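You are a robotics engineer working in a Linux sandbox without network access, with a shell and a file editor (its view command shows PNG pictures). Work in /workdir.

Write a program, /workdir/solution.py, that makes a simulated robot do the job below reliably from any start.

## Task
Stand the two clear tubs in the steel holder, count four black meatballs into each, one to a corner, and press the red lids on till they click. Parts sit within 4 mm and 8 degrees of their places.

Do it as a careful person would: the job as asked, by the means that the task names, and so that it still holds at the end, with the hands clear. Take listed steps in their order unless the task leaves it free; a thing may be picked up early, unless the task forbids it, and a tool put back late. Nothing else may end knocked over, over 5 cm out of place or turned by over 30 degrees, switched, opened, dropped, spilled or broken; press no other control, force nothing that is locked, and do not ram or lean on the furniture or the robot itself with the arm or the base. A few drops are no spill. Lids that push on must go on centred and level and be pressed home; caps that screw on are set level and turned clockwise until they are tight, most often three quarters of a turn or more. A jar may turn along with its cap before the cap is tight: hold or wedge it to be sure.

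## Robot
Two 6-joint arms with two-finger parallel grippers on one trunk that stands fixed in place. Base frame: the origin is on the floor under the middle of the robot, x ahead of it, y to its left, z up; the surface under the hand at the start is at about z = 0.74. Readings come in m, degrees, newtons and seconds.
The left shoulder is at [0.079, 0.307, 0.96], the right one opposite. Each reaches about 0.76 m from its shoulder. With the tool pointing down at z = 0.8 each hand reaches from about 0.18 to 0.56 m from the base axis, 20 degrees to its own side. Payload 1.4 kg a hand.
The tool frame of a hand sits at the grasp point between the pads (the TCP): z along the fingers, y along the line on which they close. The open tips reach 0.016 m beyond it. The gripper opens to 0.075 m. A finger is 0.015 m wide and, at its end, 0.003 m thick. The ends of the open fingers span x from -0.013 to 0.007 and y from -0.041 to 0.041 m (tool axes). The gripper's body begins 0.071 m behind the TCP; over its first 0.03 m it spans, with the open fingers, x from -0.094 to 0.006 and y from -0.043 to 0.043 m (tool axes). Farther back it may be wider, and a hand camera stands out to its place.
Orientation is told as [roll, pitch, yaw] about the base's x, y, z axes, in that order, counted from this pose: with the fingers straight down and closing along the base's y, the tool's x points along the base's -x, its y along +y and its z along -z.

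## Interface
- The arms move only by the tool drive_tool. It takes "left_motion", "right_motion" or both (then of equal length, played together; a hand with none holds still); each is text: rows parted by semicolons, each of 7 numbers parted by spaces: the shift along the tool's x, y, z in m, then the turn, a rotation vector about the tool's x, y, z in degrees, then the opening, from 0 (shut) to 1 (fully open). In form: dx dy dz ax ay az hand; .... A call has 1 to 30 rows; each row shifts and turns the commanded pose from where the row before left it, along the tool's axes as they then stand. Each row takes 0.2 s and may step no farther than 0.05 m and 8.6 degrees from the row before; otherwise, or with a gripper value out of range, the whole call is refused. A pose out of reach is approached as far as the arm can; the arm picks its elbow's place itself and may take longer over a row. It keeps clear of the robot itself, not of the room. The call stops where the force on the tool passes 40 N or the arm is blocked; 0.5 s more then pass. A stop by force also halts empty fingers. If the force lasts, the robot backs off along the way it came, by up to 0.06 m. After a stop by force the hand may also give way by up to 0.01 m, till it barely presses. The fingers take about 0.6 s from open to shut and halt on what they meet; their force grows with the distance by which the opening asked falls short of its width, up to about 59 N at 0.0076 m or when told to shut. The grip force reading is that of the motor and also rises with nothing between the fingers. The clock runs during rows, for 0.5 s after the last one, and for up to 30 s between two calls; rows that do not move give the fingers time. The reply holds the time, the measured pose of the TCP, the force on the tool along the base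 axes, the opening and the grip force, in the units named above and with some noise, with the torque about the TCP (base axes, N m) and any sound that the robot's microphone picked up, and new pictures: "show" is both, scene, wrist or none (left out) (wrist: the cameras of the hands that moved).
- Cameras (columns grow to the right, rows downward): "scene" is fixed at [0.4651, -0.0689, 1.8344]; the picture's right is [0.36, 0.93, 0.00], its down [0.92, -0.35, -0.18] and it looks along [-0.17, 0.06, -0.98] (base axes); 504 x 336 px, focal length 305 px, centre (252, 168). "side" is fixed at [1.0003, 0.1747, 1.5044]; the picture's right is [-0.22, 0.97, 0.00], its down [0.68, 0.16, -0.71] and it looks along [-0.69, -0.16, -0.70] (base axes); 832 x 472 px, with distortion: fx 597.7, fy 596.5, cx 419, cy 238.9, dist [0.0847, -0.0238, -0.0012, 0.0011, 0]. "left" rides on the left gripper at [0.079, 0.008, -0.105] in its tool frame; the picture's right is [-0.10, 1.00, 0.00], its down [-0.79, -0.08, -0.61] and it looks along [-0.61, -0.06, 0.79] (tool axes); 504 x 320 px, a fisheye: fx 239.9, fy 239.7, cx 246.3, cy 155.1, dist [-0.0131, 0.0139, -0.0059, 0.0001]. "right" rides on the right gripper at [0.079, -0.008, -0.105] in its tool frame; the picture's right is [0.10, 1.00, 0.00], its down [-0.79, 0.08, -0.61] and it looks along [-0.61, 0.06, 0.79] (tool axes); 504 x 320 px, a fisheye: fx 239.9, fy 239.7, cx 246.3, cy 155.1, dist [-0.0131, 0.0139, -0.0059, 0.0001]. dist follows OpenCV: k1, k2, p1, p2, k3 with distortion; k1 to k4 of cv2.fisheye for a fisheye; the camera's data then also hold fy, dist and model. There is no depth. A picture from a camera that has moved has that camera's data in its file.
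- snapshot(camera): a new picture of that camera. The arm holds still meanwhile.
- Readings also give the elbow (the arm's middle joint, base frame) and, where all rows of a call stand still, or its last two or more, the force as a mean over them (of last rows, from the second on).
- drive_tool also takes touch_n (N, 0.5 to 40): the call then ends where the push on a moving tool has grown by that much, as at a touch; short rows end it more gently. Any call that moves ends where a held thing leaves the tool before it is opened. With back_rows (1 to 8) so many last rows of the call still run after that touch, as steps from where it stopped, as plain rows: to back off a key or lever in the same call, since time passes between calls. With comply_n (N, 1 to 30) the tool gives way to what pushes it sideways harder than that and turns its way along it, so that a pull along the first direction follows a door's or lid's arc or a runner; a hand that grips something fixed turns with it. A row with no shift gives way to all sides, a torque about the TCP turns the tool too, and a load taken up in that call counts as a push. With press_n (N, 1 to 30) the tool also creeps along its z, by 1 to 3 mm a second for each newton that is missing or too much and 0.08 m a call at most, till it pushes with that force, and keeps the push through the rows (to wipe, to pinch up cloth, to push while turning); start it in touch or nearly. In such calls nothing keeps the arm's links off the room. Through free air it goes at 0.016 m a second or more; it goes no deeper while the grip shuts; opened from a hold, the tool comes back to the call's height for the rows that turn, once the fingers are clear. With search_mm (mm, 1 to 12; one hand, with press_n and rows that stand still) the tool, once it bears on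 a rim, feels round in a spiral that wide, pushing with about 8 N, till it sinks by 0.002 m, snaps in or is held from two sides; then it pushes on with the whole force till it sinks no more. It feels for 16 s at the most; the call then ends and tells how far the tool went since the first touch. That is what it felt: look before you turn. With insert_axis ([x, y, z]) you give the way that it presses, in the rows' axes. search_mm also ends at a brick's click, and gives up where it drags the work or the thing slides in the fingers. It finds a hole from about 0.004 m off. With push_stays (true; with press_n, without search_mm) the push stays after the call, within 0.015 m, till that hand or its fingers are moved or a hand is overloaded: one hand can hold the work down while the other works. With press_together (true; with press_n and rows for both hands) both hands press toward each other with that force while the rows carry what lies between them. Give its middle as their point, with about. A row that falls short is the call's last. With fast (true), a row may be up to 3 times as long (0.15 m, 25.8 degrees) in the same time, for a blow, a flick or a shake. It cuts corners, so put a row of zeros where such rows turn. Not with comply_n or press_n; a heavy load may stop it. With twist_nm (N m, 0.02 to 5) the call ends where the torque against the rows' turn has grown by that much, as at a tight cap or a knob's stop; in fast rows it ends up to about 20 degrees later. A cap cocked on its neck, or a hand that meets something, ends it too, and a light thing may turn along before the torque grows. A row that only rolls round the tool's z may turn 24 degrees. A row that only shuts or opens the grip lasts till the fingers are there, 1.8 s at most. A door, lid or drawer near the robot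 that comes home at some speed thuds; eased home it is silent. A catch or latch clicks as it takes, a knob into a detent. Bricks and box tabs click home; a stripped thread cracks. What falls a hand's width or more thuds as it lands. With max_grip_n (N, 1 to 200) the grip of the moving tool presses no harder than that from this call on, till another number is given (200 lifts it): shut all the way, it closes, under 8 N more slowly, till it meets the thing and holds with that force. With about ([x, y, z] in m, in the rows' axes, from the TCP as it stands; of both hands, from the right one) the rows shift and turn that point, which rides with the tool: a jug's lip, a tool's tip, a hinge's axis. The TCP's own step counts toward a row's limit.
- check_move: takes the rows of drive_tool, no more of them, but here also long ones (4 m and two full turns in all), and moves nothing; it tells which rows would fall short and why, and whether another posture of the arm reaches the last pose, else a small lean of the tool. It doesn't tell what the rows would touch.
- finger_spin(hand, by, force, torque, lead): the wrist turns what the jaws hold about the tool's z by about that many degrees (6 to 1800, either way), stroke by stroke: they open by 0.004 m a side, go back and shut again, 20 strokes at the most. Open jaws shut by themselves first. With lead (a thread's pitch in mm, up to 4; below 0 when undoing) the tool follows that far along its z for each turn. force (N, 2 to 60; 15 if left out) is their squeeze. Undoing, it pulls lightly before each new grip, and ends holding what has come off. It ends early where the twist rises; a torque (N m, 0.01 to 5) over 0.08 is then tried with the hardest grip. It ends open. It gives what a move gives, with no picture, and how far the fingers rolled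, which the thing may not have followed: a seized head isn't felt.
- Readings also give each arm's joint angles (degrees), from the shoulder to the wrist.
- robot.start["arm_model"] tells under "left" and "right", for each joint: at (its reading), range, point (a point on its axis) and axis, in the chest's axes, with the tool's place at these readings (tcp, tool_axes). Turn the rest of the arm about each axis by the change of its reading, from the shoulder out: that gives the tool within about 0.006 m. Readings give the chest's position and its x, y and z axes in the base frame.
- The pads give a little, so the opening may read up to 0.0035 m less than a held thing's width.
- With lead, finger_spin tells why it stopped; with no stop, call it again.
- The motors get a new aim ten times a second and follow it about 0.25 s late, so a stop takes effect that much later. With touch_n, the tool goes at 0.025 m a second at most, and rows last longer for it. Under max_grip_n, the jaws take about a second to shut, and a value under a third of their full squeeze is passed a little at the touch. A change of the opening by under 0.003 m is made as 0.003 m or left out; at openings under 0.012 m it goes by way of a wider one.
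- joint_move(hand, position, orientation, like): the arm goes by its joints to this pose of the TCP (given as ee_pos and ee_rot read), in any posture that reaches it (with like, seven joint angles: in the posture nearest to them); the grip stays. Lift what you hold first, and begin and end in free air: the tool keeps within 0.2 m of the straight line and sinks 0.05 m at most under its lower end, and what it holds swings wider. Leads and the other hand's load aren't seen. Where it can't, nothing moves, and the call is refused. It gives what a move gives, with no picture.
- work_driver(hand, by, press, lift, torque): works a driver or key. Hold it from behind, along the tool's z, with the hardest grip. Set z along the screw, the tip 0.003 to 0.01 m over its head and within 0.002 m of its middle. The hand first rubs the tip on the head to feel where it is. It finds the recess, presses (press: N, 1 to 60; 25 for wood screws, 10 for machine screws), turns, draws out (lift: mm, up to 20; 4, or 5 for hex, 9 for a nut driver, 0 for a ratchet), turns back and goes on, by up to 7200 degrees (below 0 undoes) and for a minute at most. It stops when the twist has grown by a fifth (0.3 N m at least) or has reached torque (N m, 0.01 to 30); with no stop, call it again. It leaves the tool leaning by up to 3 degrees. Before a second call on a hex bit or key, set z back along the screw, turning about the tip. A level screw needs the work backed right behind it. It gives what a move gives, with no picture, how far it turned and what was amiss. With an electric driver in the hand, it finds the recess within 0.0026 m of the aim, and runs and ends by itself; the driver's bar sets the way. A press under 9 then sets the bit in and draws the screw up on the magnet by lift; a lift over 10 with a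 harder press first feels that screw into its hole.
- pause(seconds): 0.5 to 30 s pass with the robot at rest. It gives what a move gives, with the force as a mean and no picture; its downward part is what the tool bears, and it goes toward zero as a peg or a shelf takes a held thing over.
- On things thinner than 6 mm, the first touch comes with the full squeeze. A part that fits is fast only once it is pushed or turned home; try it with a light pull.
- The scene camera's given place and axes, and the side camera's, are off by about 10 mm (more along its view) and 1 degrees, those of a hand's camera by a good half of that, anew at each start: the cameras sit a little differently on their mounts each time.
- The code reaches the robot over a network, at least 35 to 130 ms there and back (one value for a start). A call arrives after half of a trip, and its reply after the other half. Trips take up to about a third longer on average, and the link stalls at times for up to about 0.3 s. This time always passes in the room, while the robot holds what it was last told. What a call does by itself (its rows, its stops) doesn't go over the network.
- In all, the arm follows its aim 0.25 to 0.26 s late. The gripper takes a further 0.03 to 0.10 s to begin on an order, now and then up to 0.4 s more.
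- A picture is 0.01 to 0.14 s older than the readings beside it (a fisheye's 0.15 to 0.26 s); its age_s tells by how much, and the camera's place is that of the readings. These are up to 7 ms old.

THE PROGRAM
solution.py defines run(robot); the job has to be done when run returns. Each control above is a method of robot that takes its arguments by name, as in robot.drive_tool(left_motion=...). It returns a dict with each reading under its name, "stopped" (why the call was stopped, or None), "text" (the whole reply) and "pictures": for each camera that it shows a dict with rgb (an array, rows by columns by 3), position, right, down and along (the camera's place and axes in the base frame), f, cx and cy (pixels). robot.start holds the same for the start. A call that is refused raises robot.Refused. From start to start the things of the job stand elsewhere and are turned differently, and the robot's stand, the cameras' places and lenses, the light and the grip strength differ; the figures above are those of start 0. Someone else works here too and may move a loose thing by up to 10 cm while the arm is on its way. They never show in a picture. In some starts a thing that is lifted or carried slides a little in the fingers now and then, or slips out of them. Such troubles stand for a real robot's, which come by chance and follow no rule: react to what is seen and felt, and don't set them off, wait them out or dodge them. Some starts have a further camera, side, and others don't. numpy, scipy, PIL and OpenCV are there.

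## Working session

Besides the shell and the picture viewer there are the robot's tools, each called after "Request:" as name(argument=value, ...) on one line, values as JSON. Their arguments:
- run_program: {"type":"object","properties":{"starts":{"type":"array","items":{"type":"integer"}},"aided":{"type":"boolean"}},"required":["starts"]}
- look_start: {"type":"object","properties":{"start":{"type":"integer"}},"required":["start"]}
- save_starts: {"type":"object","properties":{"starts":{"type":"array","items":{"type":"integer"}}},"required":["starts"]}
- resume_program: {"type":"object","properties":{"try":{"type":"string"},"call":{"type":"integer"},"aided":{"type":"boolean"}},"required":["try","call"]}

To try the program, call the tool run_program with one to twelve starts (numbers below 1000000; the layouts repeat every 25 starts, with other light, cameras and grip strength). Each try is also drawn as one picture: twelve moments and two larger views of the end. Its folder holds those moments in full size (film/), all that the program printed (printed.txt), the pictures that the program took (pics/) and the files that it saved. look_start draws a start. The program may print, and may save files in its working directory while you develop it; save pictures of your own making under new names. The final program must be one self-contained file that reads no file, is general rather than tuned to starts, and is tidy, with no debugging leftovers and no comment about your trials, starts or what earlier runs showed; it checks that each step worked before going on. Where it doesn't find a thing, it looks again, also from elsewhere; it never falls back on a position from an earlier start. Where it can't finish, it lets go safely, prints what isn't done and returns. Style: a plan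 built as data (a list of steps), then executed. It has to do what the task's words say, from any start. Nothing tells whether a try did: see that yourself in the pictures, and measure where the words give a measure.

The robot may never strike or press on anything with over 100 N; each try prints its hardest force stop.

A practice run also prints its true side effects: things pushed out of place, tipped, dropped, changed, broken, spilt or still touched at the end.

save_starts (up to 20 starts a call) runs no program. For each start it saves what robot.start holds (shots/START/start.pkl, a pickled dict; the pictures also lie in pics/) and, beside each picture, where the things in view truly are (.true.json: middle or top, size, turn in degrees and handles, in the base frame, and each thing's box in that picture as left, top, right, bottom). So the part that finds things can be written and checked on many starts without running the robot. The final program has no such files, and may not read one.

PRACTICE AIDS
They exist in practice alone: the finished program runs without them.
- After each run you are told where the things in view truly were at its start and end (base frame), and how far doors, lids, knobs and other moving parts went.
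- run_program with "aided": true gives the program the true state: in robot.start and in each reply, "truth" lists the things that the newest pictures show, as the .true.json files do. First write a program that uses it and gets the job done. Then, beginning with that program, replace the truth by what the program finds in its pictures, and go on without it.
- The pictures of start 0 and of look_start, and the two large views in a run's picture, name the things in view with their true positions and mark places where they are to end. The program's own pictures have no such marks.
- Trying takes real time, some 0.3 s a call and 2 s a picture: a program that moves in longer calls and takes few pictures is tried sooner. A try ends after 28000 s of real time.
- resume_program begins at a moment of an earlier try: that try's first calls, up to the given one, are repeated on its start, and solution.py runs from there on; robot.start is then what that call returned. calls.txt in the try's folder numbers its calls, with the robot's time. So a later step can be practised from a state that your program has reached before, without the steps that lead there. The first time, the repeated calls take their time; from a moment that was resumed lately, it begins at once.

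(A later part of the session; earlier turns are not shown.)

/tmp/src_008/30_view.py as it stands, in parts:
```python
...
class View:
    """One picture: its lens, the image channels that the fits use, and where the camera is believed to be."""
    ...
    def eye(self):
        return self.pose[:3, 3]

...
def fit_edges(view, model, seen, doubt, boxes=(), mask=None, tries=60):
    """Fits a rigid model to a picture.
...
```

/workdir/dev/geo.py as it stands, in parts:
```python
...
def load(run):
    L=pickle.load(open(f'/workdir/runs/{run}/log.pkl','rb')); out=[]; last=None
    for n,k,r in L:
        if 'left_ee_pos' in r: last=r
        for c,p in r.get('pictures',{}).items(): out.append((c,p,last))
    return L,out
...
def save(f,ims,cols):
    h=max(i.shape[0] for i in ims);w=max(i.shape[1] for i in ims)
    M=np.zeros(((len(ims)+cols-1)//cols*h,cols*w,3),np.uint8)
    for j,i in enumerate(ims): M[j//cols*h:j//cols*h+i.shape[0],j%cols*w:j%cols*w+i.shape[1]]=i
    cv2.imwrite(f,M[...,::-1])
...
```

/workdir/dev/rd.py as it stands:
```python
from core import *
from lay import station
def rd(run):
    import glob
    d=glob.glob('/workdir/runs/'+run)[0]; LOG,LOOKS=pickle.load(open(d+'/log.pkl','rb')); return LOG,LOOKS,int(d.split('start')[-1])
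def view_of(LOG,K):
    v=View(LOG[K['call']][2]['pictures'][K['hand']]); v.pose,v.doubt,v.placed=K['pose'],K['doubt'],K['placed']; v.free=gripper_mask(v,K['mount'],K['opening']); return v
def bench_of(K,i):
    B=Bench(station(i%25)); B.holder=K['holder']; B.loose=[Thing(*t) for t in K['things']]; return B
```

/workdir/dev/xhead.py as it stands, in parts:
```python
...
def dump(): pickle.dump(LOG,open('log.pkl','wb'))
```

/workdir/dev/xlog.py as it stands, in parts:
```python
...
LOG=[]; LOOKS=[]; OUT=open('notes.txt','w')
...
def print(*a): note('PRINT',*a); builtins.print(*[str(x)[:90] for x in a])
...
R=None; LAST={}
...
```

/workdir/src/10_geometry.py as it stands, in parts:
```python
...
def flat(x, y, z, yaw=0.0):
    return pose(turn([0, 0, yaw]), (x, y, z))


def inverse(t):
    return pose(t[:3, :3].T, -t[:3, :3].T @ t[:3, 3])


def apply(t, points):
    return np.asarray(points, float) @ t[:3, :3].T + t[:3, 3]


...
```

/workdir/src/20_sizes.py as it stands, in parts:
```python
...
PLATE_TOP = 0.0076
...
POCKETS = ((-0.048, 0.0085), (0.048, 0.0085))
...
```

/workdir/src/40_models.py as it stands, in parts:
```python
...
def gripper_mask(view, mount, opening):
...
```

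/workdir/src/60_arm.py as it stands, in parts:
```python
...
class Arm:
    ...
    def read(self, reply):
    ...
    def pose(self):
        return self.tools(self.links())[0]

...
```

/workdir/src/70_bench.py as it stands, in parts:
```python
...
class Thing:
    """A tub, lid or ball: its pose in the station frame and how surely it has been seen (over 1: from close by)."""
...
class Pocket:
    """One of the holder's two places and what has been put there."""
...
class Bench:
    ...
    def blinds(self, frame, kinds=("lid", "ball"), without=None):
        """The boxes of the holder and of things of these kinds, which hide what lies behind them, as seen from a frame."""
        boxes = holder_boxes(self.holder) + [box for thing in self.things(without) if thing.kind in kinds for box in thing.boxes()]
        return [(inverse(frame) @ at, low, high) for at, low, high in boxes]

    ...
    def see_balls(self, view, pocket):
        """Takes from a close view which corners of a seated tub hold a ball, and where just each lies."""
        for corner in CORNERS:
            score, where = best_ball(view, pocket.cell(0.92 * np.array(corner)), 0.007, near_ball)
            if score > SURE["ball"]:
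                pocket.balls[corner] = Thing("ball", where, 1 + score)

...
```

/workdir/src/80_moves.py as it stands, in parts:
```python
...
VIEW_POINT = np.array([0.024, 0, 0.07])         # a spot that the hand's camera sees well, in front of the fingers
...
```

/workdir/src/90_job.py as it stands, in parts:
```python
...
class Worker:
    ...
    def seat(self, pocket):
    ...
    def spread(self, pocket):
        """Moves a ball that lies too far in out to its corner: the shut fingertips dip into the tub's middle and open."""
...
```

```bash
cd /workdir; awk '/===== press the lid onto tub 1/{f=1} f' runs/021_start522/notes.txt | cut -c1-220 | head -120
```

```text
[199] ===== press the lid onto tub 1 cpu 100
[199] grasp right lid [158, 74, -1] cost 2.3 open 42 lean 10 yaw 151
[200]   fingers 42.0 -> 41.8 0.0N
[201]   travel 1 [159, 73, 83] [-0.2  0.3 -0.4  0.1  0.1  0.1]
[201] look r 0.84/99 local [-0.4 -0.2  0.1  0.4 -0.1  0.1] 
[201]   shown ['lid 1.92 err [0.5 0.6 0.3] yaw 0.1 tilt 0.1/0']
[201] grasp right lid [157, 74, 0] cost 1.4 open 42 lean 10 yaw 151
[202]   glide [-0.5  2.   0.6  0.1  0.1 -0.1] F [ 0.9 -0.6 -0.3]
[202] look r 0.79/87 local [ 0.2  0.1  0.8  0.2 -0.  -0.1] 
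[202]   shown ['lid 1.91 err [0.7 0.5 0.6] yaw 0.1 tilt 0.3/0']
[203]   trim 1 True [ 0.9 -0.2  0.5 -0.4 -0.1  0. ]
[204]   glide [ 2.6 -2.3 -1.5 -0.5 -0.3  0.1] F [0.6 0.6 0.2]
[205]   trim 1 True [ 1.3 -1.1 -0.2 -1.   0.7 -0.5]
[206]   fingers 0.0 -> 20.5 29.1N
[206] look r 0.73/80 local [ 0.6 -0.2  1.2  0.2  0.1 -0.2] held err [0.7 1.  0.3] yaw 0.3 tilt 0.3/0 in [-3.4  0.5 28.4]
[207]   glide [-0.5  2.3 -0.2  0.1 -0.  -0.2] F [-0.1 -0.1 -1.1]
[208]   travel 1 [-38, 16, 101] [ 0.1  0.2 -0.5  0.3 -0.   0.2]
[208] look r 0.87/90 local [-1.8 -0.9 -0.5 -0.3  0.1  0.1] held err [-1.   0.7  1.3] yaw -0.8 tilt 8.0/8 in [-3.4  0.5 28.4]
[209]   glide [ 0.6 -0.3  1.3 -0.2 -0.1  0.2] F [ 1.3 -1.4  0.1]
[209] look r 0.87/85 local [-1.3 -1.3 -0.5 -0.2  0.2  0.1] held err [-1.3 -0.2  1. ] yaw -0.5 tilt 7.8/8 in [-3.4  0.5 28.4]
[209]   trim 0 True [ 0.9 -1.   1.4 -0.4 -0.1  0.2]
[210]   glide [ 1.2 -1.2 -1.7 -0.4 -0.4  0. ] F [ 0.1 -0.5  1.2]
[211]   glide [-1.9 -3.7 -3.2 -0.   0.1  0.6] F [5.3 0.7 0.6]
[212]   glide [ 1.8 -2.  -6.2  0.1 -0.6  0.4] F [ 4.  -1.3  3.2]
[212] hooked [1 1] [-10.1  -6.    1.2]
[213]   push [ -0.  -0. -12.] miss [ 3.8  1.9 -3.1 -0.1 -0.3  0.6] F [-2.   0.8 16. ]
[214]   push [ -0.  -0. -22.] miss [0.9 3.  0.2 0.1 0.3 0.5] F [-3.3  0.8 26.3]
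[216]   press 29 None F [-1.3  2.4  6. ]
[218]   glide [-3.6  0.5  4.9  0.4  0.9  0.1] F [-4.   1.3 -0.9]
[218] PRINT press the lid onto tub 1: the lid did not click
[219]   travel 1 [-39, 1, 106] [ 0.1  0.3  0.1 -0.2  0.3 -0.1]
[219] look r 0.88/103 local [-0.5 -1.3 -0.5 -0.1  0.3  0.1] held err [-1.2  0.2  0.4] yaw 1.0 tilt 8.1/7 in [-3.4  0.5 28.4]
[220]   glide [-0.4 -1.5  0.8 -0.1 -0.  -0.2] F [ 2.8 -1.4 -1.3]
[220] look r 0.84/98 local [-0.5 -0.5 -0.8 -0.1  0.3  0.1] held err [-0.9 -0.5  0.2] yaw 0.5 tilt 8.1/8 in [-3.4  0.5 28.4]
[220]   trim 0 True [-0.9 -1.   1.2 -0.1 -0.  -0.2]
[221]   glide [ 1.8  0.2 -1.  -0.1 -0.3 -0.2] F [0.1 0.4 0.4]
[222]   glide [-2.9  2.7 -1.9  0.7  0.4 -0.4] F [ 4.3 -2.8  0.6]
[223]   glide [ 1.   0.9 -5.4  0.3 -0.7 -0.3] F [ 4.7 -2.5  0.5]
[223] hooked [ 1 -1] [-9.3  7.   0.4]
[224]   push [ -0.  -0. -12.] miss [ 3.9 -2.8 -1.7 -0.  -0.9 -0.4] F [-3.7  1.5 18.1]
[225]   push [ -0.  -0. -22.] miss [ 1.2 -1.2  1.4  0.2 -0.2 -0.2] F [-1.6  2.  26. ]
[227]   press 29 None F [-0.3  1.3  6.1]
[229]   glide [ 1.1 -0.3 -2.9 -0.1 -0.2  0. ] F [-0.7  0.7 -0.2]
[230]   travel 1 [171, 79, 57] [ 0.1 -0.2 -0.1  0.6 -0.2  0.2]
[230] look r 0.82/35 local [ 0.3 -0.2  0.5  0.1 -0.1 -0.1] held err [ 1.4  1.1 -0.2] yaw -1.1 tilt 0.4/2 in [-3.4  0.5 28.4]
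[231]   glide [ 0.7 -2.8 -1.5 -0.3 -0.3  0. ] F [ 0.4 -0.1  1.3]
[233]   fingers 42.0 -> 41.8 0.0N
[234]   glide [ 0.4 -0.3 -0.5  0.   0.  -0.1] F [ 0.1  0.9 -1.6]
[234] PRINT press the lid onto tub 1: the lid did not click
[234] grasp right lid [170, 81, 2] cost 3.2 open 42 lean 20 yaw 179
[235]   travel 1 [170, 77, 85] [ 0.2  0.1 -0.   0.2  0.1 -0.1]
[235] look r 0.81/84 local [-1.8 -0.1 -0.3 -0.1  0.3 -0. ] 
[235]   shown ['lid 1.92 err [-0.2  2.  -0.1] yaw -0.6 tilt 0.4/0']
[235] grasp right lid [168, 82, 0] cost 2.2 open 42 lean 20 yaw -179
[236]   glide [-0.4 -0.6 -1.1 -0.2 -0.1 -0.3] F [ 0.9 -0.2  0.1]
[236] look r 0.86/76 local [-0.6 -0.3  0.3 -0.1  0.2 -0. ] 
[236]   shown ['lid 1.91 err [-0.6  1.8 -0.3] yaw -0.9 tilt 0.8/0']
[237]   trim 1 True [-0.2 -0.7 -2.4  0.2 -0.7 -0.7]
[238]   glide [-1.8  0.5 -0.3  0.2  0.3 -0.3] F [ 2.5 -0.3  0.4]
[238]   trim 0 True [-1.8  0.5 -0.3  0.2  0.3 -0.3]
[239]   fingers 0.0 -> 20.9 28.5N
[239] look r 0.86/80 local [-0.4 -0.6  0.4 -0.   0.1 -0. ] held err [-0.4  2.1 -1.4] yaw -0.7 tilt 1.1/0 in [ 4.4  1.6 28.4]
[240]   glide [-0.5 -0.1 -0.   0.2  0.1 -0.1] F [-0.7  0.4  0.3]
[241]   travel 1 [-34, 12, 104] [ 0.1  0.6 -0.6  0.2 -0.1  0.2]
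[241] look r 0.80/92 local [-2.1 -0.7  0.2  0.1  0.1  0.3] held err [-1.3 -0.1  0.6] yaw -0.3 tilt 8.0/9 in [ 4.4  1.6 28.4]
[242]   glide [-0.9 -0.3  2.8  0.2  0.3  0.2] F [ 2.5 -0.8 -0.1]
[242] look r 0.80/116 local [-2.3 -0.9  0.2  0.1 -0.   0.4] held err [-0.9 -0.1  0.5] yaw 0.1 tilt 7.9/9 in [ 4.4  1.6 28.4]
[244]   trim 2 True [-0.1  0.1 -0.5  0.2  0.4  0.1]
[245]   glide [-1.4 -0.   0.5 -0.2  0.1  0.1] F [ 0.3 -0.1  0.9]
[246]   glide [-2.7 -2.6 -0.8 -0.6  0.3  0.3] F [ 2.8 -0.1  1. ]
[247]   glide [-3.5 -3.8 -0.4 -0.9  0.4  0.3] F [5.7 0.8 0.2]
[247] hooked [1 1] [-4.3 -3.7 -4.6]
[248]    >> None ['heard: snap']
[248]   push [ -0.  -0. -12.] miss [-0.6  0.9  3.4 -0.3  0.7  0.4] F [-2.5  0.4 16.2]
[250]   fingers 42.0 -> 41.8 0.0N
[251]   glide [-1.1  0.8  2.  -0.1  0.  -0.1] F [-1.3  0.6  0.7]
[251] ===== press the lid onto tub 2 cpu 109
[251] grasp right lid [173, -58, 0] cost 1.5 open 42 lean 0 yaw -150
[252]   travel 1 [173, -60, 83] [-0.1 -0.1 -0.   0.  -0.2 -0.3]
[252] look r 0.84/76 local [-0.8 -1.  -0.8 -0.1 -0.4  0.2] 
[252]   shown ['lid 1.92 err [-0.3  0.5 -0.3] yaw 0.4 tilt 0.2/0']
[252] grasp right lid [173, -58, -1] cost 0.7 open 42 lean 0 yaw -148
[253]   glide [ 0.4 -1.3 -1.4  0.1 -0.2  0.2] F [0.2 0.1 0. ]
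[253] look r 0.83/61 local [-0.1 -1.6 -0.4 -0.  -0.3  0.1] 
[253]   shown ['lid 1.88 err [-0.8  0.6 -0.4] yaw 0.4 tilt 0.3/0']
[254]   trim 1 True [ 0.5 -0.1 -0.1  0.3 -0.1  0.2]
[255]   glide [ 0.9 -0.1  0.3 -0.1 -0.3 -0.1] F [ 1.1 -0.6  0.5]
[255]   trim 0 True [ 0.9 -0.1  0.3 -0.1 -0.3 -0.1]
[256]   fingers 0.0 -> 20.5 28.8N
[256] look r 0.84/75 local [-0.8 -0.3 -0.2 -0.  -0.1 -0. ] held err [ 0.4  0.  -1.3] yaw 0.2 tilt 0.5/0 in [ 0.5 -0.1 28.4]
[257]   glide [ 0.4 -0.5  0.7 -0.1 -0.2 -0.3] F [ 1.  -0.4 -0.8]
[258]   travel 1 [54, 1, 103] [ 0.  -0.   0.1 -0.1  0.  -0.1]
[258] look r 0.85/114 local [-2.6  0.1 -0.3 -0.1  0.2  0. ] held err [1.  0.6 0.3] yaw 0.3 tilt 8.2/8 in [ 0.5 -0.1 28.4]
[259]   glide [ 0.2  0.9  0.2 -0.1 -0.  -0.2] F [-0.5 -0.5 -0.6]
[259] look r 0.79/116 local [-1.9 -0.4  0.1 -0.1  0.1  0.2] held err [0.8 0.6 0.6] yaw 0.6 tilt 8.0/8 in [ 0.5 -0.1 28.4]
[259]   trim 0 True [ 1.   0.8 -0.2 -0.1  0.  -0.3]
[260]   glide [-1.6 -0.3  0.5  0.1 -0.1  0.2] F [-0.6 -0.   1.7]
[261]   glide [-6.2  3.2  2.3  0.5  1.6 -0.1] F [ 2.6 -1.7 -0.8]
[262]   glide [-6.9  5.  -0.5  1.   1.7 -0.1] F [ 4.6 -3.2  0.5]
[262] hooked [ 1 -1] [-0.3  2.5 -4.5]
[263]    >> None ['heard: snap']
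[263]   push [ -0.  -0. -12.] miss [-2.2  0.5  3.2  0.5  1.2 -0.2] F [-1.1  1.3 17.1]
[265]   fingers 42.0 -> 41.8 0.1N
[266]   glide [-0.7  0.5  2.2  0.1  0.  -0.1] F [-1.1 -0.4 -0.4]
[267]   travel 1 [423, 123, 271] [ 0.   0.9 -0.7  0.1 -0.2 -0.9]
```

```bash
cd /workdir; cat > dev/ends.py <<'EOF'
import pickle,glob,sys,numpy as np
allo=[]
for d in sorted(glob.glob('runs/0*/log.pkl')):
    n=int(d.split('/')[1][:3])
    if n<int(sys.argv[1]): continue
    try: LOG,LOOKS=pickle.load(open(d,'rb'))
    except Exception as e: print(d,e); continue
    T=[r['truth'] for _,_,r in LOG if r.get('truth')]
    if not T: continue
    out=[]
    best={}
    for t in T[::-1]:
        tubs=[x for x in t if 'portion' in x['name'] and abs(x['centre'][2]-.775)<.002]
        balls=[x for x in t if 'ball' in x['name']]
        for tb in tubs:
            key=tuple(np.round(np.array(tb['centre'][:2])/.03)) 
            key=int(tb['centre'][0]>np.mean([x['centre'][0] for x in tubs])) if len(tubs)==2 else None
            if key is None or key in best: continue
            b=[np.array(x['centre'])-tb['centre'] for x in balls if np.linalg.norm(np.array(x['centre'][:2])-tb['centre'][:2])<.04 and x['centre'][2]<.78]
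            if len(b)==4:
                y=np.radians(tb['yaw']); R=np.array([[np.cos(y),np.sin(y)],[-np.sin(y),np.cos(y)]])
                o=[np.abs(R@x[:2])*1e3-16 for x in b]; best[key]=o
        if len(best)==2: break
    o=np.array(sum(best.values(),[]))
    if len(o):
        allo+=list(o); print(d.split('/')[1],' '.join('%s%.1f'%('+' if x.sum()>0 else '-',np.linalg.norm(x)) for x in o))
allo=np.array(allo); n=np.linalg.norm(allo,axis=1); print(len(n),np.percentile(n,[50,80,90,95,99,100]).round(1), 'mean',allo.mean(0).round(2))
print('max axis',np.sort(allo.max(1))[-15:].round(1))
print([x for x in T[-1] if 'ball' in x['name']][:3]); print([x for x in T[-1] if 'portion' in x['name']][:1])
EOF
python dev/ends.py 14
```

```text
014_start102 -1.2 -2.1 -3.1 -1.9 -1.6 -1.2 -3.1 -4.1
014_start103 -4.7 -2.1 -3.6 -2.6 +2.0 -1.9 -0.6 -3.6
014_start138 -3.4 -1.9 -2.6 -1.2 +1.1 -4.7 -3.1 +1.7
014_start204 -0.6 -1.6 -0.6 +1.1 -2.8 +1.4 +0.4 -2.8
014_start205 -4.7 -1.6 +3.3 -2.6 -1.9 +2.6 -2.6 +2.0
014_start209 -1.2 -3.8 -2.1 +1.4 -2.1 -3.1 -3.6 +1.1
015_start301 -4.1 -1.9 +1.1 -2.8 +1.1 -2.6 -1.2 +0.4
015_start306 -3.1 -3.4 +1.1 -1.6 -1.9 -2.6 +1.1 -2.8
015_start308 -2.6 -2.1 -1.2 -1.2 -2.6 +2.4 -1.9 +1.1
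015_start310 -1.9 +1.4 -4.3 -1.9 +1.1 -3.3 -3.8 +1.1
015_start312 -1.6 +0.4 -3.4 -0.6 +2.6 +2.4 -2.6 -0.6
015_start324 +1.1 -2.1 -2.1 -1.9 -2.1 +1.1 +0.4 -0.6
016_start320 +2.6 +0.4 +3.5 +2.0 +0.4 -1.2 +1.7 +2.4
016_start333 +1.7 -3.1 +1.7 +1.1 +2.4 +1.1 +2.6 +1.7
016_start335 +2.4 +1.7 +2.4 -4.3 +0.4 +1.4 +3.1 +2.4
017_start307 +2.0 +2.4 +3.8 +1.4 -1.2 +3.4 +1.4 +1.7
017_start313 +2.8 -2.7 -2.3 +0.5 +1.5 +0.7 -3.8 +1.4
017_start321 -1.2 +1.7 +1.4 +2.6 -2.1 +3.1 +1.1 +1.7
019_start436 +2.4 +1.7 +0.4 +1.1 +2.6 +2.4 +1.1 +1.1
019_start438 -3.8 +2.6 -1.9 +2.6 -1.2 +2.4 -3.8 +1.7
019_start440 +1.7 -2.1 +2.0 +2.0 -1.2 +2.4 -0.6 -1.9
019_start448 -1.9 -2.6 +1.1 +1.7 -2.1 -2.6 +2.4 +1.1
021_start514 -1.2 -2.6 +3.1 -2.1 +2.6 +0.4 +0.4 -3.1
021_start517 +1.1 +2.6 -2.1 +1.1 +1.1 +2.4 -2.8 -1.9
021_start518 +1.1 +3.0 -1.2 -2.8 -1.2 -1.2 -1.2 -1.6
021_start519 -3.6 +3.4 -0.6 +1.1 +3.3 -3.6 +1.4 +2.6
021_start522 -1.2 -2.1 +2.6 -2.6 -3.1 +2.0 -2.6 +1.1
216 [2.  2.8 3.4 3.8 4.6 4.7] mean [-0.12 -0.17]
max axis [2.4 2.4 2.4 2.4 2.4 2.4 2.4 2.7 3.1 3.1 3.1 3.1 3.1 3.1 3.8]
[{'name': 'boiled meatball', 'centre': [0.439, -0.144, 0.773], 'size': [0.028, 0.028, 0.026], 'yaw': -61.0, 'tilt': 139, 'foot_top_z': [0.751, 0.794]}, {'name': 'boiled meatball', 'centre': [0.46, -0.124, 0.773], 'size': [0.028, 0.028, 0.026], 'yaw': 26.0, 'tilt': 52, 'foot_top_z': [0.749, 0.796]}, {'name': 'boiled meatball', 'centre': [0.501, -0.075, 0.773], 'size': [0.028, 0.028, 0.026], 'yaw': -81.0, 'tilt': 0, 'foot_top_z': [0.76, 0.786]}]
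[{'name': 'portion tub', 'centre': [0.438, -0.122, 0.775], 'size': [0.067, 0.067, 0.034], 'yaw': -135.0, 'tilt': 0, 'foot_top_z': [0.758, 0.792]}]
```

```bash
cd /workdir; cat dev/t_tubpos.py; echo ------; cat dev/t_spread.py; echo ------; cat dev/spreads.py; echo -----; cat dev/cache.py | head -40
```

```text
from rd import *
import glob
np.set_printoptions(precision=1,suppress=True,linewidth=220)
R=[]
for d in sorted(glob.glob('/workdir/runs/015*')+glob.glob('/workdir/runs/016*')):
    LOG,LOOKS,s=rd(d.split('/')[-1]); N=open(d+'/notes.txt').read()
    calls={int(l[1:l.index(']')]) for l in N.split('\n') if '] inspect' in l}
    for K in LOOKS:
        if K['call'] not in calls or not K['placed']: continue
        v=view_of(LOG,K); B=bench_of(K,s); B.loose=[t for t in B.loose if t.kind=='lid']
        at=apply(K['tool'],VIEW_POINT); k=int(at[0]>0); seat=B.seat(B.pockets[k])
        T=[t for t in K['truth'] if 'portion' in t[0] and np.linalg.norm(t[1][:2]-seat[:2,3])<.01]
        if not T: continue
        balls=[Thing('ball',pose(None,t[1]),2) for t in K['truth'] if 'ball' in t[0] and np.linalg.norm(t[1][:2]-seat[:2,3])<.04]
        B.loose+=balls
        f=fit_edges(v,tub_edges,inverse(v.pose)@seat,spread(.0015,.0002,.1,1),B.blinds(seat),tries=30); p=v.pose@f.pose
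        tub=K['tubs'][k]
        R.append([s,K['call'],k,len(balls),f.support,*(T[0][1][:2]-seat[:2,3])*1e3,*(p[:2,3]-seat[:2,3])*1e3,*((tub[:2,3]-seat[:2,3])*1e3 if tub is not None else (np.nan,np.nan)),*(np.linalg.norm(v.eye[:2]-seat[:2,3])*1e3*unit(v.eye[:2]-seat[:2,3]))])
R=np.array(R); np.save('/tmp/tubpos.npy',R)
for nb in range(5):
    X=R[R[:,3]==nb]; print(nb,len(X),'sup %.2f'%X[:,4].mean(),'true',X[:,5:7].mean(0),X[:,5:7].std(0),'fit-true',(X[:,7:9]-X[:,5:7]).mean(0),(X[:,7:9]-X[:,5:7]).std(0),'nest-true',np.nanmean(X[:,9:11]-X[:,5:7],0),np.nanstd(X[:,9:11]-X[:,5:7],0))
e=R[:,7:9]-R[:,5:7]; e-=e.mean(0); u=unit(R[:,11:13]); print('along eye',(e*u).sum(1).mean(),(e*u).sum(1).std(),'across',np.cross(e,u).std())
------
from t_plan import *
for i in(6,0,8,11):
    W,B=setup(i); B.loose=[t for t in B.loose if t.kind=='lid']
    for p in B.pockets: p.tub=Thing('tub',B.seat(p),2)
    for p in B.pockets:
        for n in(1,3):
            p.balls={c:Thing('ball',pose(None,p.cell(np.array(c)*(([.75,1] if k==n else 1)))),2) for k,c in enumerate(CORNERS[:n+1])}
            c=p.astray()[0]; g=spread_poses(p,c); out=[]
            for a in W.arms:
                co,L=pose_costs(B,a,g,0,wanted=.0035,rise=.025); b=co.argmin()
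                if np.isfinite(co[b]): out.append('%s %.1f k%d roll %d pitch %d gap %.1f open %.1f el %d'%(a.hand[0],co[b],b//50,(b%25//5-2)*12,(b%5-2)*12,1e3*B.gaps(*a.spheres(L[b:b+1],0))[0].min(),1e3*spread_opening(a,g[b],p.cell(1.05*np.array(c))),L[b,2]/DEG))
            print(i,apply(B.station,p.tub.pose[:3,3]),n,out)
------
from drops import *
import glob
np.set_printoptions(precision=1,suppress=True,linewidth=220)
for d in sorted(glob.glob('/workdir/runs/'+sys.argv[1])):
    LOG,LOOKS,i=rd(d.split('/')[-1]); S=station(i%25)
    for c,(n,k,r) in enumerate(LOG):
        h='right' if 'right_motion' in k else 'left'
        if k.get('max_grip_n') in(15,200) and LOG[c-1][2].get(h+'_gripper_width',1)<.003 and .003<r[h+'_gripper_width']<.024:
            c0=max(j for j in range(c) if LOG[j][1].get('max_grip_n')==15); K=[K for K in LOOKS if K['call']<c][-1]
            R=S[:3,:3].T@tool_of(r,h)[:3,:3]
            print(i,c,'open',[round(LOG[c+j][2][h+'_gripper_width']*1e3,1) for j in range(3)],'tool y',R[:,1],'z',R[:,2],'moved',(np.subtract(r[h+'_ee_pos'],LOG[c-1][2][h+'_ee_pos'])*1e3)@S[:3,:3])
            last=None
            for j in range(c0+1,c+6):
                F,B=incell(LOG[j][2].get('truth') or [],r[h+'_ee_pos'])
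                if F is None: continue
                B.sort(key=lambda b:(b[0][0]*b[0][1]>0,b[0][0]>0)); t=inverse(S)@F
                s='tub %s %d  '%((t[:2,3]*1e3-[np.sign(t[0,3])*48,8.1]),round(yaw_of(t)/DEG))+'  '.join('%5.1f %5.1f %2.0f/%3d'%(*b[0],b[1]['tilt']) for b in B)
                if s!=last: print('    %+d'%(j-c),s)
                last=s
-----
# registered views of the early runs, with the truth in the station frame
from core import *
from lay import station
def mount_of(p,r,h):
    v=View(p); mount=inverse(tool_of(r,h))@v.told
    D=np.diag(np.square([.004,.004,.007,.007,.007,.007])); C=carry_over(mount)
    f=fit_edges(v,lambda e:gripper_edges(h,r[h+'_gripper_width']),inverse(mount),C@D@C.T,mask=v.lens)
    return inverse(f.pose)
def local(T,F): return [(t['name'],apply(inverse(F),t['centre']),(t.get('yaw',0)+135)*DEG,t.get('tilt',0)) for t in T]
out=[]
for run,i in(('004_start1',1),('004_start7',7),('004_start16',16),('003_start6',6)):
    L,P=load(run); F=station(i); T=local(data.truth(i),F)
    for h in('left','right'):
        Q=[x for x in P if x[0]==h]; mount=mount_of(Q[0][1],Q[0][2],h); nominal=inverse(tool_of(Q[0][2],h))@View(Q[0][1]).told
        for c,p,r in Q[6 if i!=6 else 2:]:
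            v=View(p); v.free=gripper_mask(v,mount,r[h+'_gripper_width'])
            tool=inverse(F)@v.told@inverse(nominal); v.pose=tool@mount
            C=carry_over(pose(None,tool[:3,3]+[0,0,.08])); D=C@spread(.012,.01,4,3)@C.T
            seen=inverse(v.pose); best=None
            for e in label_ends(v,PLATE_TOP):
                for ee in(e,e[::-1]):
                    o=pin_to_label(v,seen,D,ee)
                    if o[2]<25 and(best is None or o[2]<best[2]): best=o
            if best:
                f=fit_edges(v,station_edges,best[0],best[1],holder_boxes())
                if f.support>.6: out.append(dict(pic=p,pose=inverse(f.pose),mount=mount,opening=r[h+'_gripper_width'],truth=T,start=i,hand=h))
print(len(out)); pickle.dump(out,open('/workdir/dev/views.pkl','wb'))
```

```bash
cd /workdir/dev; cat rd.py; cat core.py; cat lay.py; cat drops.py | head -30; sed -i "s#glob.glob('/workdir/runs/015\*')+glob.glob('/workdir/runs/016\*')#glob.glob('/workdir/runs/017*')+glob.glob('/workdir/runs/019*')+glob.glob('/workdir/runs/021*')#" t_tubpos.py; time OMP_NUM_THREADS=1 python t_tubpos.py
```

```text
from core import *
from lay import station
def rd(run):
    import glob
    d=glob.glob('/workdir/runs/'+run)[0]; LOG,LOOKS=pickle.load(open(d+'/log.pkl','rb')); return LOG,LOOKS,int(d.split('start')[-1])
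def view_of(LOG,K):
    v=View(LOG[K['call']][2]['pictures'][K['hand']]); v.pose,v.doubt,v.placed=K['pose'],K['doubt'],K['placed']; v.free=gripper_mask(v,K['mount'],K['opening']); return v
def bench_of(K,i):
    B=Bench(station(i%25)); B.holder=K['holder']; B.loose=[Thing(*t) for t in K['things']]; return B
import glob as _g, pickle, sys
for _f in sorted(_g.glob('/workdir/src/[0-9]*.py')): exec(compile(open(_f).read(),_f,'exec'))
import geo, data
from geo import save, load
np.set_printoptions(precision=2,suppress=True,linewidth=200)
U=np.array([1e3,1e3,1e3,57.3,57.3,57.3])
def tool_of(r,h): return geo.tool(r,h)
def overlay(view,edges,seen,s=2,im=None,col=(0,255,0),gamma=1):
    if im is None: im=cv2.resize((255*(view.rgb/255)**gamma).astype(np.uint8),None,fx=s,fy=s,interpolation=cv2.INTER_CUBIC)
    for e in edges:
        uv=view.pixels(apply(seen,np.linspace(e.a,e.b,max(3,int(np.linalg.norm(np.subtract(e.a,e.b))/.006)))))
        for u in np.clip(uv,-50,2000): cv2.circle(im,(int(((u[0]+.5)*s-.5)*16),int(((u[1]+.5)*s-.5)*16)),12,col,-1,cv2.LINE_AA,4)
    return im
def bundle(items,make,par,psig,iters=5,tries=20):
    """items: dict(view,seen,doubt,boxes,mask,...); make(par,item,eye)->edges"""
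    par0=par.copy()
    for it in range(iters):
        H=np.diag(1/psig**2); g=(par0-par)/psig**2; sup=[]; rs=[]; G={}
        for I in items:
            v=I['view']; m=I.get('mask',v.free); bx=I['boxes'](par) if 'boxes' in I else ()
            f=fit_edges(v,lambda eye:make(par,I,eye),I['seen'],I['doubt'],bx,m,tries); I['fit']=f
            if f.count<6 or f.support<I.get('min',.3): continue
            sup.append(f.support)
            eye=inverse(f.pose)[:3,3]; E=make(par,I,eye); pc,ow=cut_up(v,E,f.pose,bx,m)
            J,wh,st=edge_peaks(v,E,pc,ow,f.pose,np.eye(6)*1e-12,m)
            bl=1.5 if it<iters-2 else .8
            mt=12*st*np.exp(-.5*(wh/bl)**2); sh=mt/(1+mt.sum(1,keepdims=True)); w=sh.sum(1)/.5*np.array([E[o].weight for o in ow]); r=(sh*wh).sum(1)/(sh.sum(1)+1e-9); rs.append(r[w>.8])
            fr=np.array([np.linalg.norm(p[3]-E[o].a)/np.linalg.norm(np.subtract(E[o].b,E[o].a)) for p,o in zip(pc,ow)])
            K=np.zeros((len(ow),len(par)))
            for k in range(len(par)):
                q=par.copy();q[k]+=1e-5; E2=make(q,I,eye)
                if len(E2)!=len(E): continue
                d=np.array([E2[o].a+t*np.subtract(E2[o].b,E2[o].a) for o,t in zip(ow,fr)])-pc[:,3]
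                K[:,k]=(J[:,:3]*d).sum(1)/1e-5
            r=r+J@six_of(inverse(I['seen'])@f.pose)
            Z=G.setdefault(I.get('group',id(I)),[np.linalg.inv(I['doubt']),0,0])
            Z[0]=Z[0]+J.T@(J*w[:,None]); Z[1]=Z[1]+J.T@(K*w[:,None]); Z[2]=Z[2]+J.T@(w*r)
            H+=K.T@(K*w[:,None]); g+=K.T@(w*r)
        for A,B,a in G.values(): H-=B.T@np.linalg.solve(A,B); g-=B.T@np.linalg.solve(A,a)
        par=par+np.linalg.solve(H,g)
        print(it,len(sup),'support %.2f'%np.mean(sup),'rms %.2f'%np.concatenate(rs).std())
    return par,np.sqrt(np.diag(np.linalg.inv(H)))
def cached():
    out=pickle.load(open('/workdir/dev/views.pkl','rb'))
    for I in out:
        v=I['view']=View(I['pic']); v.pose=I['pose']; v.doubt=spread(.0007,.0007,.2,.2); v.free=gripper_mask(v,I['mount'],I['opening'])
    return out
def crop(view,at,half=.06,size=400,im=None,s=1,stretch=False):
    c=view.project(np.array(at)); r=int(half*view.focal[0]/np.linalg.norm(view.eye-at)*1.15)
    im=view.rgb if im is None else im; k=size/(2*r*s)
    M=np.array([[k,0,size/2-k*((c[0]+.5)*s-.5)],[0,k,size/2-k*((c[1]+.5)*s-.5)]]); o=cv2.warpAffine(im.astype(np.float32),M,(size,size),flags=cv2.INTER_CUBIC)
    if stretch: lo,hi=np.percentile(o[o>0],[25,99]) if (o>0).any() else (0,1); o=(o-lo)/(hi-lo)*200+30
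    return np.clip(o,0,255).astype(np.uint8)
def fixed(cam=None):
    out=[I for I in pickle.load(open('/workdir/dev/fixed.pkl','rb')) if cam in(None,I['cam'])]
    for I in out: v=I['view']=View(I['pic']); v.pose=I['pose']; v.doubt=spread(.0015,.001,.2,.2); v.free=I['free'].astype(np.float32)
    return out
from core import *
def station(i):
    T=data.truth(i); h=data.named(T,'holder')
    b=h[0]['centre'] if h else (.4646,-.0826)
    k=np.round((np.array(b[:2])-[.4293,-.0472])/.035355); return flat(*(np.array([.4293,-.0472])+k*.035355),.75,-135*DEG)
if __name__=='__main__':
  print(set(t['name'] for i in range(25) for t in data.truth(i)))
  for i in range(25):
    F=station(i); T=data.truth(i); f=lambda t:(apply(inverse(F),t['centre'])*1e3).round().astype(int).tolist()
    print(i,F[:2,3].round(3),'tub',[f(t)+[int(wrap(t['yaw']+135,90)),t['tilt']] for t in data.named(T,'portion')],'lid',[f(t)+[int(wrap(t['yaw']+135,90)),t['tilt']] for t in data.named(T,'lid')])
    print('    ',' '.join('%d,%d,%d'%tuple(f(t)) for t in data.named(T,'ball')))
  print(data.named(data.truth(1),'shirt'))
from rd import *
def incell(T,near):
    tb=min((t for t in T if 'portion' in t['name']),key=lambda t:np.linalg.norm(np.subtract(t['centre'],near)),default=None)
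    if not tb: return None,[]
    F=flat(*tb['centre'][:2],tb['centre'][2]-.0168,(wrap(tb['yaw']+135,90)-135)*DEG)
    return F,[(apply(inverse(F),t['centre'])*1e3,t) for t in T if 'ball' in t['name'] and np.abs(apply(inverse(F),t['centre'])[:2]).max()<.035]
def drops(run):
    LOG,LOOKS,i=rd(run); out=[]
    for c,(n,k,r) in enumerate(LOG):
        h='right' if 'right_motion' in k else 'left'
        if k.get('max_grip_n')==200 and .022<LOG[c-1][2].get(h+'_gripper_width',0)<.0305 and LOG[c-1][2][h+'_grasp_force']>3:
            F,B=incell(LOG[c-1][2].get('truth') or [],r[h+'_ee_pos'])
            B=[b for b in B if b[0][2]>30]
            if not B: continue
            p=B[0][0]; S=[]
            for d in(0,1,2):
                A=incell(LOG[c+d][2]['truth'],r[h+'_ee_pos'])[1]; S.append(min(A,key=lambda b:np.linalg.norm(b[0][:2]-p[:2])) if A else (np.zeros(3),{'tilt':0}))
            R=F[:3,:3].T@tool_of(r,h)[:3,:3]; s=np.sign(p[:2])
            out.append((i,c,p*[*s,1],[x[0]*[*s,1] for x in S],R[:2,1]*s,np.degrees(np.arccos(-R[2,2])),B[0][1]['tilt'],S[-1][1]['tilt'],r[h+'_gripper_width']-LOG[c-1][2][h+'_gripper_width']))
    return out
if __name__=='__main__':
    np.set_printoptions(precision=1)
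    for o in drops(sys.argv[1]): print(o[1],o[2],'->',*o[3],'y',o[4],'lean %d'%o[5],o[6],o[7])
0 24 sup 0.62 true [ 0.2 -0.5] [0.9 0.9] fit-true [-0.5  0.4] [0.8 0.7] nest-true [nan nan] [nan nan]
1 24 sup 0.61 true [-0.  -0.3] [0.8 0.9] fit-true [-0.5  0.4] [0.9 0.5] nest-true [0.2 0.2] [0.8 0.4]
2 36 sup 0.58 true [ 0.1 -0.3] [0.8 0.8] fit-true [-0.4  0.5] [0.9 0.9] nest-true [0.1 0.2] [0.9 0.6]
3 27 sup 0.57 true [ 0.2 -0.4] [0.8 0.7] fit-true [-0.3  0.5] [0.8 0.9] nest-true [-0.1  0.3] [1.  0.6]
4 46 sup 0.53 true [ 0.3 -0.2] [1.4 0.7] fit-true [-0.2  0. ] [1.2 1.4] nest-true [-0.2  0.2] [1.5 0.7]
along eye 0.1756164416353264 1.0750506880716448 across 0.8671967302941997/workdir/dev/t_tubpos.py:21: RuntimeWarning: Mean of empty slice
  X=R[R[:,3]==nb]; print(nb,len(X),'sup %.2f'%X[:,4].mean(),'true',X[:,5:7].mean(0),X[:,5:7].std(0),'fit-true',(X[:,7:9]-X[:,5:7]).mean(0),(X[:,7:9]-X[:,5:7]).std(0),'nest-true',np.nanmean(X[:,9:11]-X[:,5:7],0),np.nanstd(X[:,9:11]-X[:,5:7],0))
numpy/lib/_nanfunctions_impl.py:2015: RuntimeWarning: Degrees of freedom <= 0 for slice.
  var = nanvar(a, axis=axis, dtype=dtype, out=out, ddof=ddof,
/workdir/dev/t_tubpos.py:22: DeprecationWarning: Arrays of 2-dimensional vectors are deprecated. Use arrays of 3-dimensional vectors instead. (deprecated in NumPy 2.0)
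  e=R[:,7:9]-R[:,5:7]; e-=e.mean(0); u=unit(R[:,11:13]); print('along eye',(e*u).sum(1).mean(),(e*u).sum(1).std(),'across',np.cross(e,u).std())

real	0m22.977s
user	0m21.901s
sys	0m0.967s
```

```bash
cd /workdir/dev; cat > t_meas.py <<'EOF'
from rd import *
import glob
np.set_printoptions(precision=2,suppress=True,linewidth=220)
R=[]
for d in sorted(glob.glob('/workdir/runs/01[5679]*')+glob.glob('/workdir/runs/02*')):
    LOG,LOOKS,s=rd(d.split('/')[-1]); N=open(d+'/notes.txt').read()
    calls={int(l[1:l.index(']')]) for l in N.split('\n') if '] inspect' in l}
    for K in LOOKS:
        if K['call'] not in calls or not K['placed']: continue
        at=apply(K['tool'],VIEW_POINT); k=int(at[0]>0); seat=K['holder']@flat(*POCKETS[k],PLATE_TOP)
        T=[t for t in K['truth'] if 'portion' in t[0] and np.linalg.norm(t[1][:2]-seat[:2,3])<.01]
        if not T or K['tubs'][k] is None: continue
        balls=[t for t in K['truth'] if 'ball' in t[0] and np.linalg.norm(t[1][:2]-seat[:2,3])<.04]
        if not balls: continue
        R.append(dict(run=d.split('/')[-1],s=s,K={a:K[a] for a in ('call','hand','pose','doubt','placed','mount','opening','holder','things','tubs')},pic=LOG[K['call']][2]['pictures'][K['hand']],k=k,seat=seat,tub=T[0],balls=balls,holder=[t for t in K['truth'] if 'holder' in t[0]]))
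pickle.dump(R,open('/tmp/insp.pkl','wb')); print(len(R))
EOF
python t_meas.py; cat > t_meas2.py <<'EOF'
from rd import *
np.set_printoptions(precision=2,suppress=True,linewidth=220)
R=pickle.load(open('/tmp/insp.pkl','rb'))
def vw(I):
    K=I['K']; v=View(I['pic']); v.pose,v.doubt,v.placed=K['pose'],K['doubt'],True; v.free=gripper_mask(v,K['mount'],K['opening']); return v
if __name__=='__main__':
  X=[]
  for n,I in enumerate(R):
    v=vw(I); K=I['K']; p=Pocket(POCKETS[I['k']]); p.tub=Thing('tub',K['tubs'][I['k']],2); B=bench_of(K,I['s']); B.see_balls(v,p)
    B.loose=[t for t in B.loose if t.kind=='lid']+list(p.balls.values())
    f=fit_edges(v,tub_edges,inverse(v.pose)@I['seat'],spread(.0015,.0002,.1,1),B.blinds(I['seat']),tries=30); fit=(v.pose@f.pose)[:2,3]
    for c,b in p.balls.items():
        t=min(I['balls'],key=lambda t:np.linalg.norm(t[1]-b.pose[:3,3]))
        X.append([n,I['s'],I['k'],len(p.balls),*np.sign(c),*b.pose[:2,3]*1e3,*t[1]*1e3,*I['tub'][1][:2]*1e3,*p.tub.pose[:2,3]*1e3,*fit*1e3,*I['seat'][:2,3]*1e3,*v.eye*1e3,b.score,t[3]])
  np.save('/tmp/meas.npy',X)
EOF
OMP_NUM_THREADS=1 python t_meas2.py; cat > t_meas3.py <<'EOF'
import numpy as np
np.set_printoptions(precision=2,suppress=True,linewidth=220)
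X=np.load('/tmp/meas.npy'); s=X[:,4:6]; m=X[:,6:8]; t=X[:,8:10]; tz=X[:,10]; tub=X[:,11:13]; bel=X[:,13:15]; fit=X[:,15:17]; seat=X[:,17:19]; eye=X[:,19:22]
rs=lambda e:1.48*np.median(np.abs(e-np.median(e,0)),0)
def rep(n,e): print('%-22s'%n,'mean',e.mean(0),'std',e.std(0),'robust',rs(e),'outward mean',(e*s).mean(0),'p95',np.percentile(np.linalg.norm(e,axis=1),[90,95,99]))
print(len(X)); rep('ball',m-t); rep('rel believed',m-bel-(t-tub)); rep('rel fit',m-fit-(t-tub)); rep('rel seat',m-seat-(t-tub)); rep('rel mix',m-(fit+bel)/2-(t-tub)); rep('rel mix3',m-(fit+bel+seat)/3-(t-tub))
rep('bel',bel-tub); rep('fit',fit-tub); rep('seat',seat-tub)
ray=t-eye[:,:2]; lev=np.linalg.norm(ray,axis=1)/(eye[:,2]-tz); u=ray/np.linalg.norm(ray,axis=1)[:,None]; e=m-t
al=(e*u).sum(1); print('along',al.mean(),al.std(),'across',(e[:,0]*u[:,1]-e[:,1]*u[:,0]).std(),'slant',np.percentile(lev,[10,50,90]))
for z in np.unique(tz.round()): k=tz.round()==z; print(z,k.sum(),al[k].mean().round(2),al[k].std().round(2))
for st in np.unique(X[:,1]): k=X[:,1]==st; print(int(st),k.sum(),'ball',e[k].mean(0),e[k].std(0),'rel',(m-bel-(t-tub))[k].mean(0),(m-bel-(t-tub))[k].std(0),'fit',(m-fit-(t-tub))[k].mean(0),(m-fit-(t-tub))[k].std(0))
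EOF
python t_meas3.py
```

```text
220
588
ball                   mean [-0.19  0.21] std [0.96 0.65] robust [1.   0.65] outward mean [0.18 0.13] p95 [1.72 1.99 2.83]
rel believed           mean [-0.13 -0.08] std [1.31 1.  ] robust [1.39 0.93] outward mean [0.18 0.14] p95 [2.56 2.83 3.84]
rel fit                mean [0.05 0.05] std [1.15 1.39] robust [1.04 1.15] outward mean [0.13 0.13] p95 [2.77 3.64 4.3 ]
rel seat               mean [ 0.09 -0.05] std [1.09 1.  ] robust [1.09 1.16] outward mean [0.15 0.14] p95 [2.2  2.42 3.13]
rel mix                mean [-0.04 -0.02] std [1.   1.02] robust [0.92 0.89] outward mean [0.16 0.13] p95 [2.15 2.64 3.38]
rel mix3               mean [ 0.   -0.03] std [0.96 0.9 ] robust [0.86 0.86] outward mean [0.15 0.14] p95 [1.96 2.4  3.13]
bel                    mean [-0.05  0.29] std [1.16 0.81] robust [0.97 0.86] outward mean [-0.   -0.01] p95 [2.1  2.67 4.08]
fit                    mean [-0.24  0.16] std [1.07 1.32] robust [0.82 0.87] outward mean [ 0.05 -0.01] p95 [2.7  3.53 4.24]
seat                   mean [-0.28  0.26] std [1.03 0.8 ] robust [1.05 1.05] outward mean [ 0.03 -0.01] p95 [1.74 1.93 4.08]
along -0.1335384829928134 0.8543360931402805 across 0.8013844867495676 slant [0.2  0.43 1.24]
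21.0 19 -0.93 0.65
22.0 22 -0.29 0.66
23.0 510 -0.14 0.83
24.0 37 0.51 0.9
301 20 ball [-0.11  0.54] [0.66 0.8 ] rel [-0.01  0.2 ] [1.18 1.01] fit [ 0.27 -0.14] [0.6 1.2]
306 20 ball [0.14 0.01] [0.44 0.37] rel [ 0.38 -0.32] [0.44 0.72] fit [ 0.51 -0.73] [1.52 1.08]
307 40 ball [-0.26  0.27] [0.98 0.65] rel [-0.1  -0.44] [1.11 0.66] fit [-0.09  0.25] [1.44 1.11]
308 20 ball [-0.56 -0.08] [1.01 0.78] rel [-0.73 -0.99] [0.78 0.86] fit [-0.39  0.21] [0.82 1.43]
310 20 ball [-0.26  0.23] [0.87 0.48] rel [-0.16 -0.35] [1.37 0.51] fit [-0.63  1.36] [0.91 1.16]
312 20 ball [-0.19  0.06] [1.03 0.35] rel [ 0.09 -0.19] [0.79 0.35] fit [0.26 0.47] [1.96 1.71]
313 55 ball [-1.18  0.23] [1.23 0.59] rel [-0.28 -0.4 ] [1.89 0.73] fit [-0.69 -0.08] [1.06 0.81]
320 32 ball [-0.18  0.28] [0.76 0.58] rel [0.25 0.54] [0.97 0.66] fit [0.07 0.35] [0.85 1.93]
321 32 ball [-0.12  0.63] [0.78 0.55] rel [0.18 0.94] [0.78 0.53] fit [0.18 0.98] [0.74 1.7 ]
324 20 ball [-0.18  0.34] [0.8  0.38] rel [0.09 0.56] [0.77 0.38] fit [-0.19  0.16] [0.52 0.35]
333 40 ball [-0.11  0.3 ] [0.85 0.51] rel [-1.07  0.21] [0.89 1.73] fit [-0.18  0.35] [1.31 2.26]
335 36 ball [-0.07  0.23] [0.83 0.51] rel [ 0.13 -1.14] [1.64 0.98] fit [ 0.27 -0.18] [0.91 0.66]
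436 41 ball [0.3  0.19] [0.98 0.65] rel [0.34 0.08] [1.09 1.07] fit [ 0.17 -0.49] [1.22 1.19]
438 34 ball [-0.29 -0.38] [0.58 0.69] rel [0.35 0.24] [1.13 0.93] fit [ 0.11 -0.25] [0.92 1.63]
440 22 ball [-0.24 -0.01] [0.9  0.88] rel [-0.39 -0.4 ] [0.52 0.74] fit [0.56 0.54] [1.39 0.86]
448 20 ball [-0.29  0.4 ] [0.72 0.66] rel [-1.11  0.44] [0.6  0.73] fit [0.26 0.05] [0.63 1.45]
514 26 ball [-0.    0.13] [0.82 0.54] rel [-0.86 -0.02] [1.27 0.61] fit [-0.03 -0.47] [1.21 1.06]
517 26 ball [0.1  0.48] [0.76 0.65] rel [ 0.36 -0.4 ] [1.49 0.76] fit [ 0.33 -0.12] [0.57 0.86]
518 20 ball [0.29 0.04] [0.72 0.65] rel [ 0.37 -0.43] [0.78 0.65] fit [ 0.67 -0.59] [0.78 0.45]
519 24 ball [-0.15  0.25] [1.02 0.67] rel [-0.82  0.03] [1.64 0.63] fit [-0.29 -0.63] [1.01 1.02]
522 20 ball [0.43 0.11] [0.65 0.5 ] rel [0.18 0.38] [1.71 0.73] fit [1.04 0.15] [0.71 0.98]
```

```bash
cd /workdir/dev; cat >> t_meas3.py <<'EOF'
print()
for k in (0,1):
    q=X[:,2]==k; print(k,q.sum(),'ball',e[q].mean(0),e[q].std(0),'tub-seat',(tub-seat)[q].mean(0),(tub-seat)[q].std(0),'bel-seat',(bel-seat)[q].mean(0),'fit-tub',(fit-tub)[q].mean(0),(fit-tub)[q].std(0))
    for sx in(-1,1):
        for sy in(-1,1):
            w=q&(s[:,0]==sx)&(s[:,1]==sy); print('   ',sx,sy,w.sum(),e[w].mean(0),e[w].std(0))
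A=np.c_[np.ones(len(X)),t/100,(eye[:,:2]-t)/(eye[:,2:]-tz[:,None]),s,(eye[:,:2]-t)/(eye[:,2:]-tz[:,None])*(tz[:,None]-23)]
co=np.linalg.lstsq(A,e,rcond=None)[0]; print(co.T,(e-A@co).std(0))
# tub position regression
for nm,cols in(('bel',[bel-seat]),('fit',[fit-seat]),('both',[bel-seat,fit-seat])):
    A=np.stack([c.ravel() for c in cols],1); y=(m-seat-(t-tub)).ravel(); co=np.linalg.lstsq(A,y,rcond=None)[0]; print(nm,co,(y-A@co).std(),y.std())
v=np.unique(X[:,0],return_index=True)[1]
print(np.histogram((tub-seat)[v,0],np.arange(-3,5,.5)));print(np.histogram((tub-seat)[v,1],np.arange(-3,5,.5)))
EOF
python t_meas3.py | tail -22
```

```text
517 26 ball [0.1  0.48] [0.76 0.65] rel [ 0.36 -0.4 ] [1.49 0.76] fit [ 0.33 -0.12] [0.57 0.86]
518 20 ball [0.29 0.04] [0.72 0.65] rel [ 0.37 -0.43] [0.78 0.65] fit [ 0.67 -0.59] [0.78 0.45]
519 24 ball [-0.15  0.25] [1.02 0.67] rel [-0.82  0.03] [1.64 0.63] fit [-0.29 -0.63] [1.01 1.02]
522 20 ball [0.43 0.11] [0.65 0.5 ] rel [0.18 0.38] [1.71 0.73] fit [1.04 0.15] [0.71 0.98]

0 299 ball [-0.65  0.27] [0.72 0.64] tub-seat [ 0.36 -0.29] [0.86 0.83] bel-seat [0.44 0.12] fit-tub [-0.54  0.2 ] [0.86 1.36]
    -1 -1 60 [-0.64 -0.01] [0.73 0.62]
    -1 1 110 [-0.82  0.48] [0.75 0.63]
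    1 -1 89 [-0.57  0.24] [0.58 0.57]
    1 1 40 [-0.34  0.2 ] [0.74 0.69]
1 289 ball [0.29 0.14] [0.94 0.64] tub-seat [ 0.2  -0.22] [1.17 0.76] bel-seat [-0.   -0.06] fit-tub [0.07 0.13] [1.18 1.27]
    -1 -1 57 [ 0.07 -0.02] [1.05 0.51]
    -1 1 110 [0.16 0.24] [0.85 0.66]
    1 -1 89 [0.52 0.05] [0.78 0.57]
    1 1 33 [0.48 0.35] [1.2  0.82]
[[ 0.29  0.97 -6.71  0.21 -0.25  0.    1.02 -0.66  0.21]
 [ 0.68 -0.12 -4.56 -0.02  0.34  0.04  0.9   0.11 -0.42]] [0.79 0.59]
bel [0.35] 0.9929755344001772 1.045781715520867
fit [0.34] 0.9505754924848779 1.045781715520867
both [0.25 0.29] 0.9239808768197076 1.045781715520867
(array([ 0,  0,  0, 19, 49, 34, 28, 40, 36, 10,  0,  0,  0,  4,  0]), array([-3. , -2.5, -2. , -1.5, -1. , -0.5,  0. ,  0.5,  1. ,  1.5,  2. ,  2.5,  3. ,  3.5,  4. ,  4.5]))
(array([ 0,  0,  7, 51, 39, 26, 36, 44, 17,  0,  0,  0,  0,  0,  0]), array([-3. , -2.5, -2. , -1.5, -1. , -0.5,  0. ,  0.5,  1. ,  1.5,  2. ,  2.5,  3. ,  3.5,  4. ,  4.5]))
```

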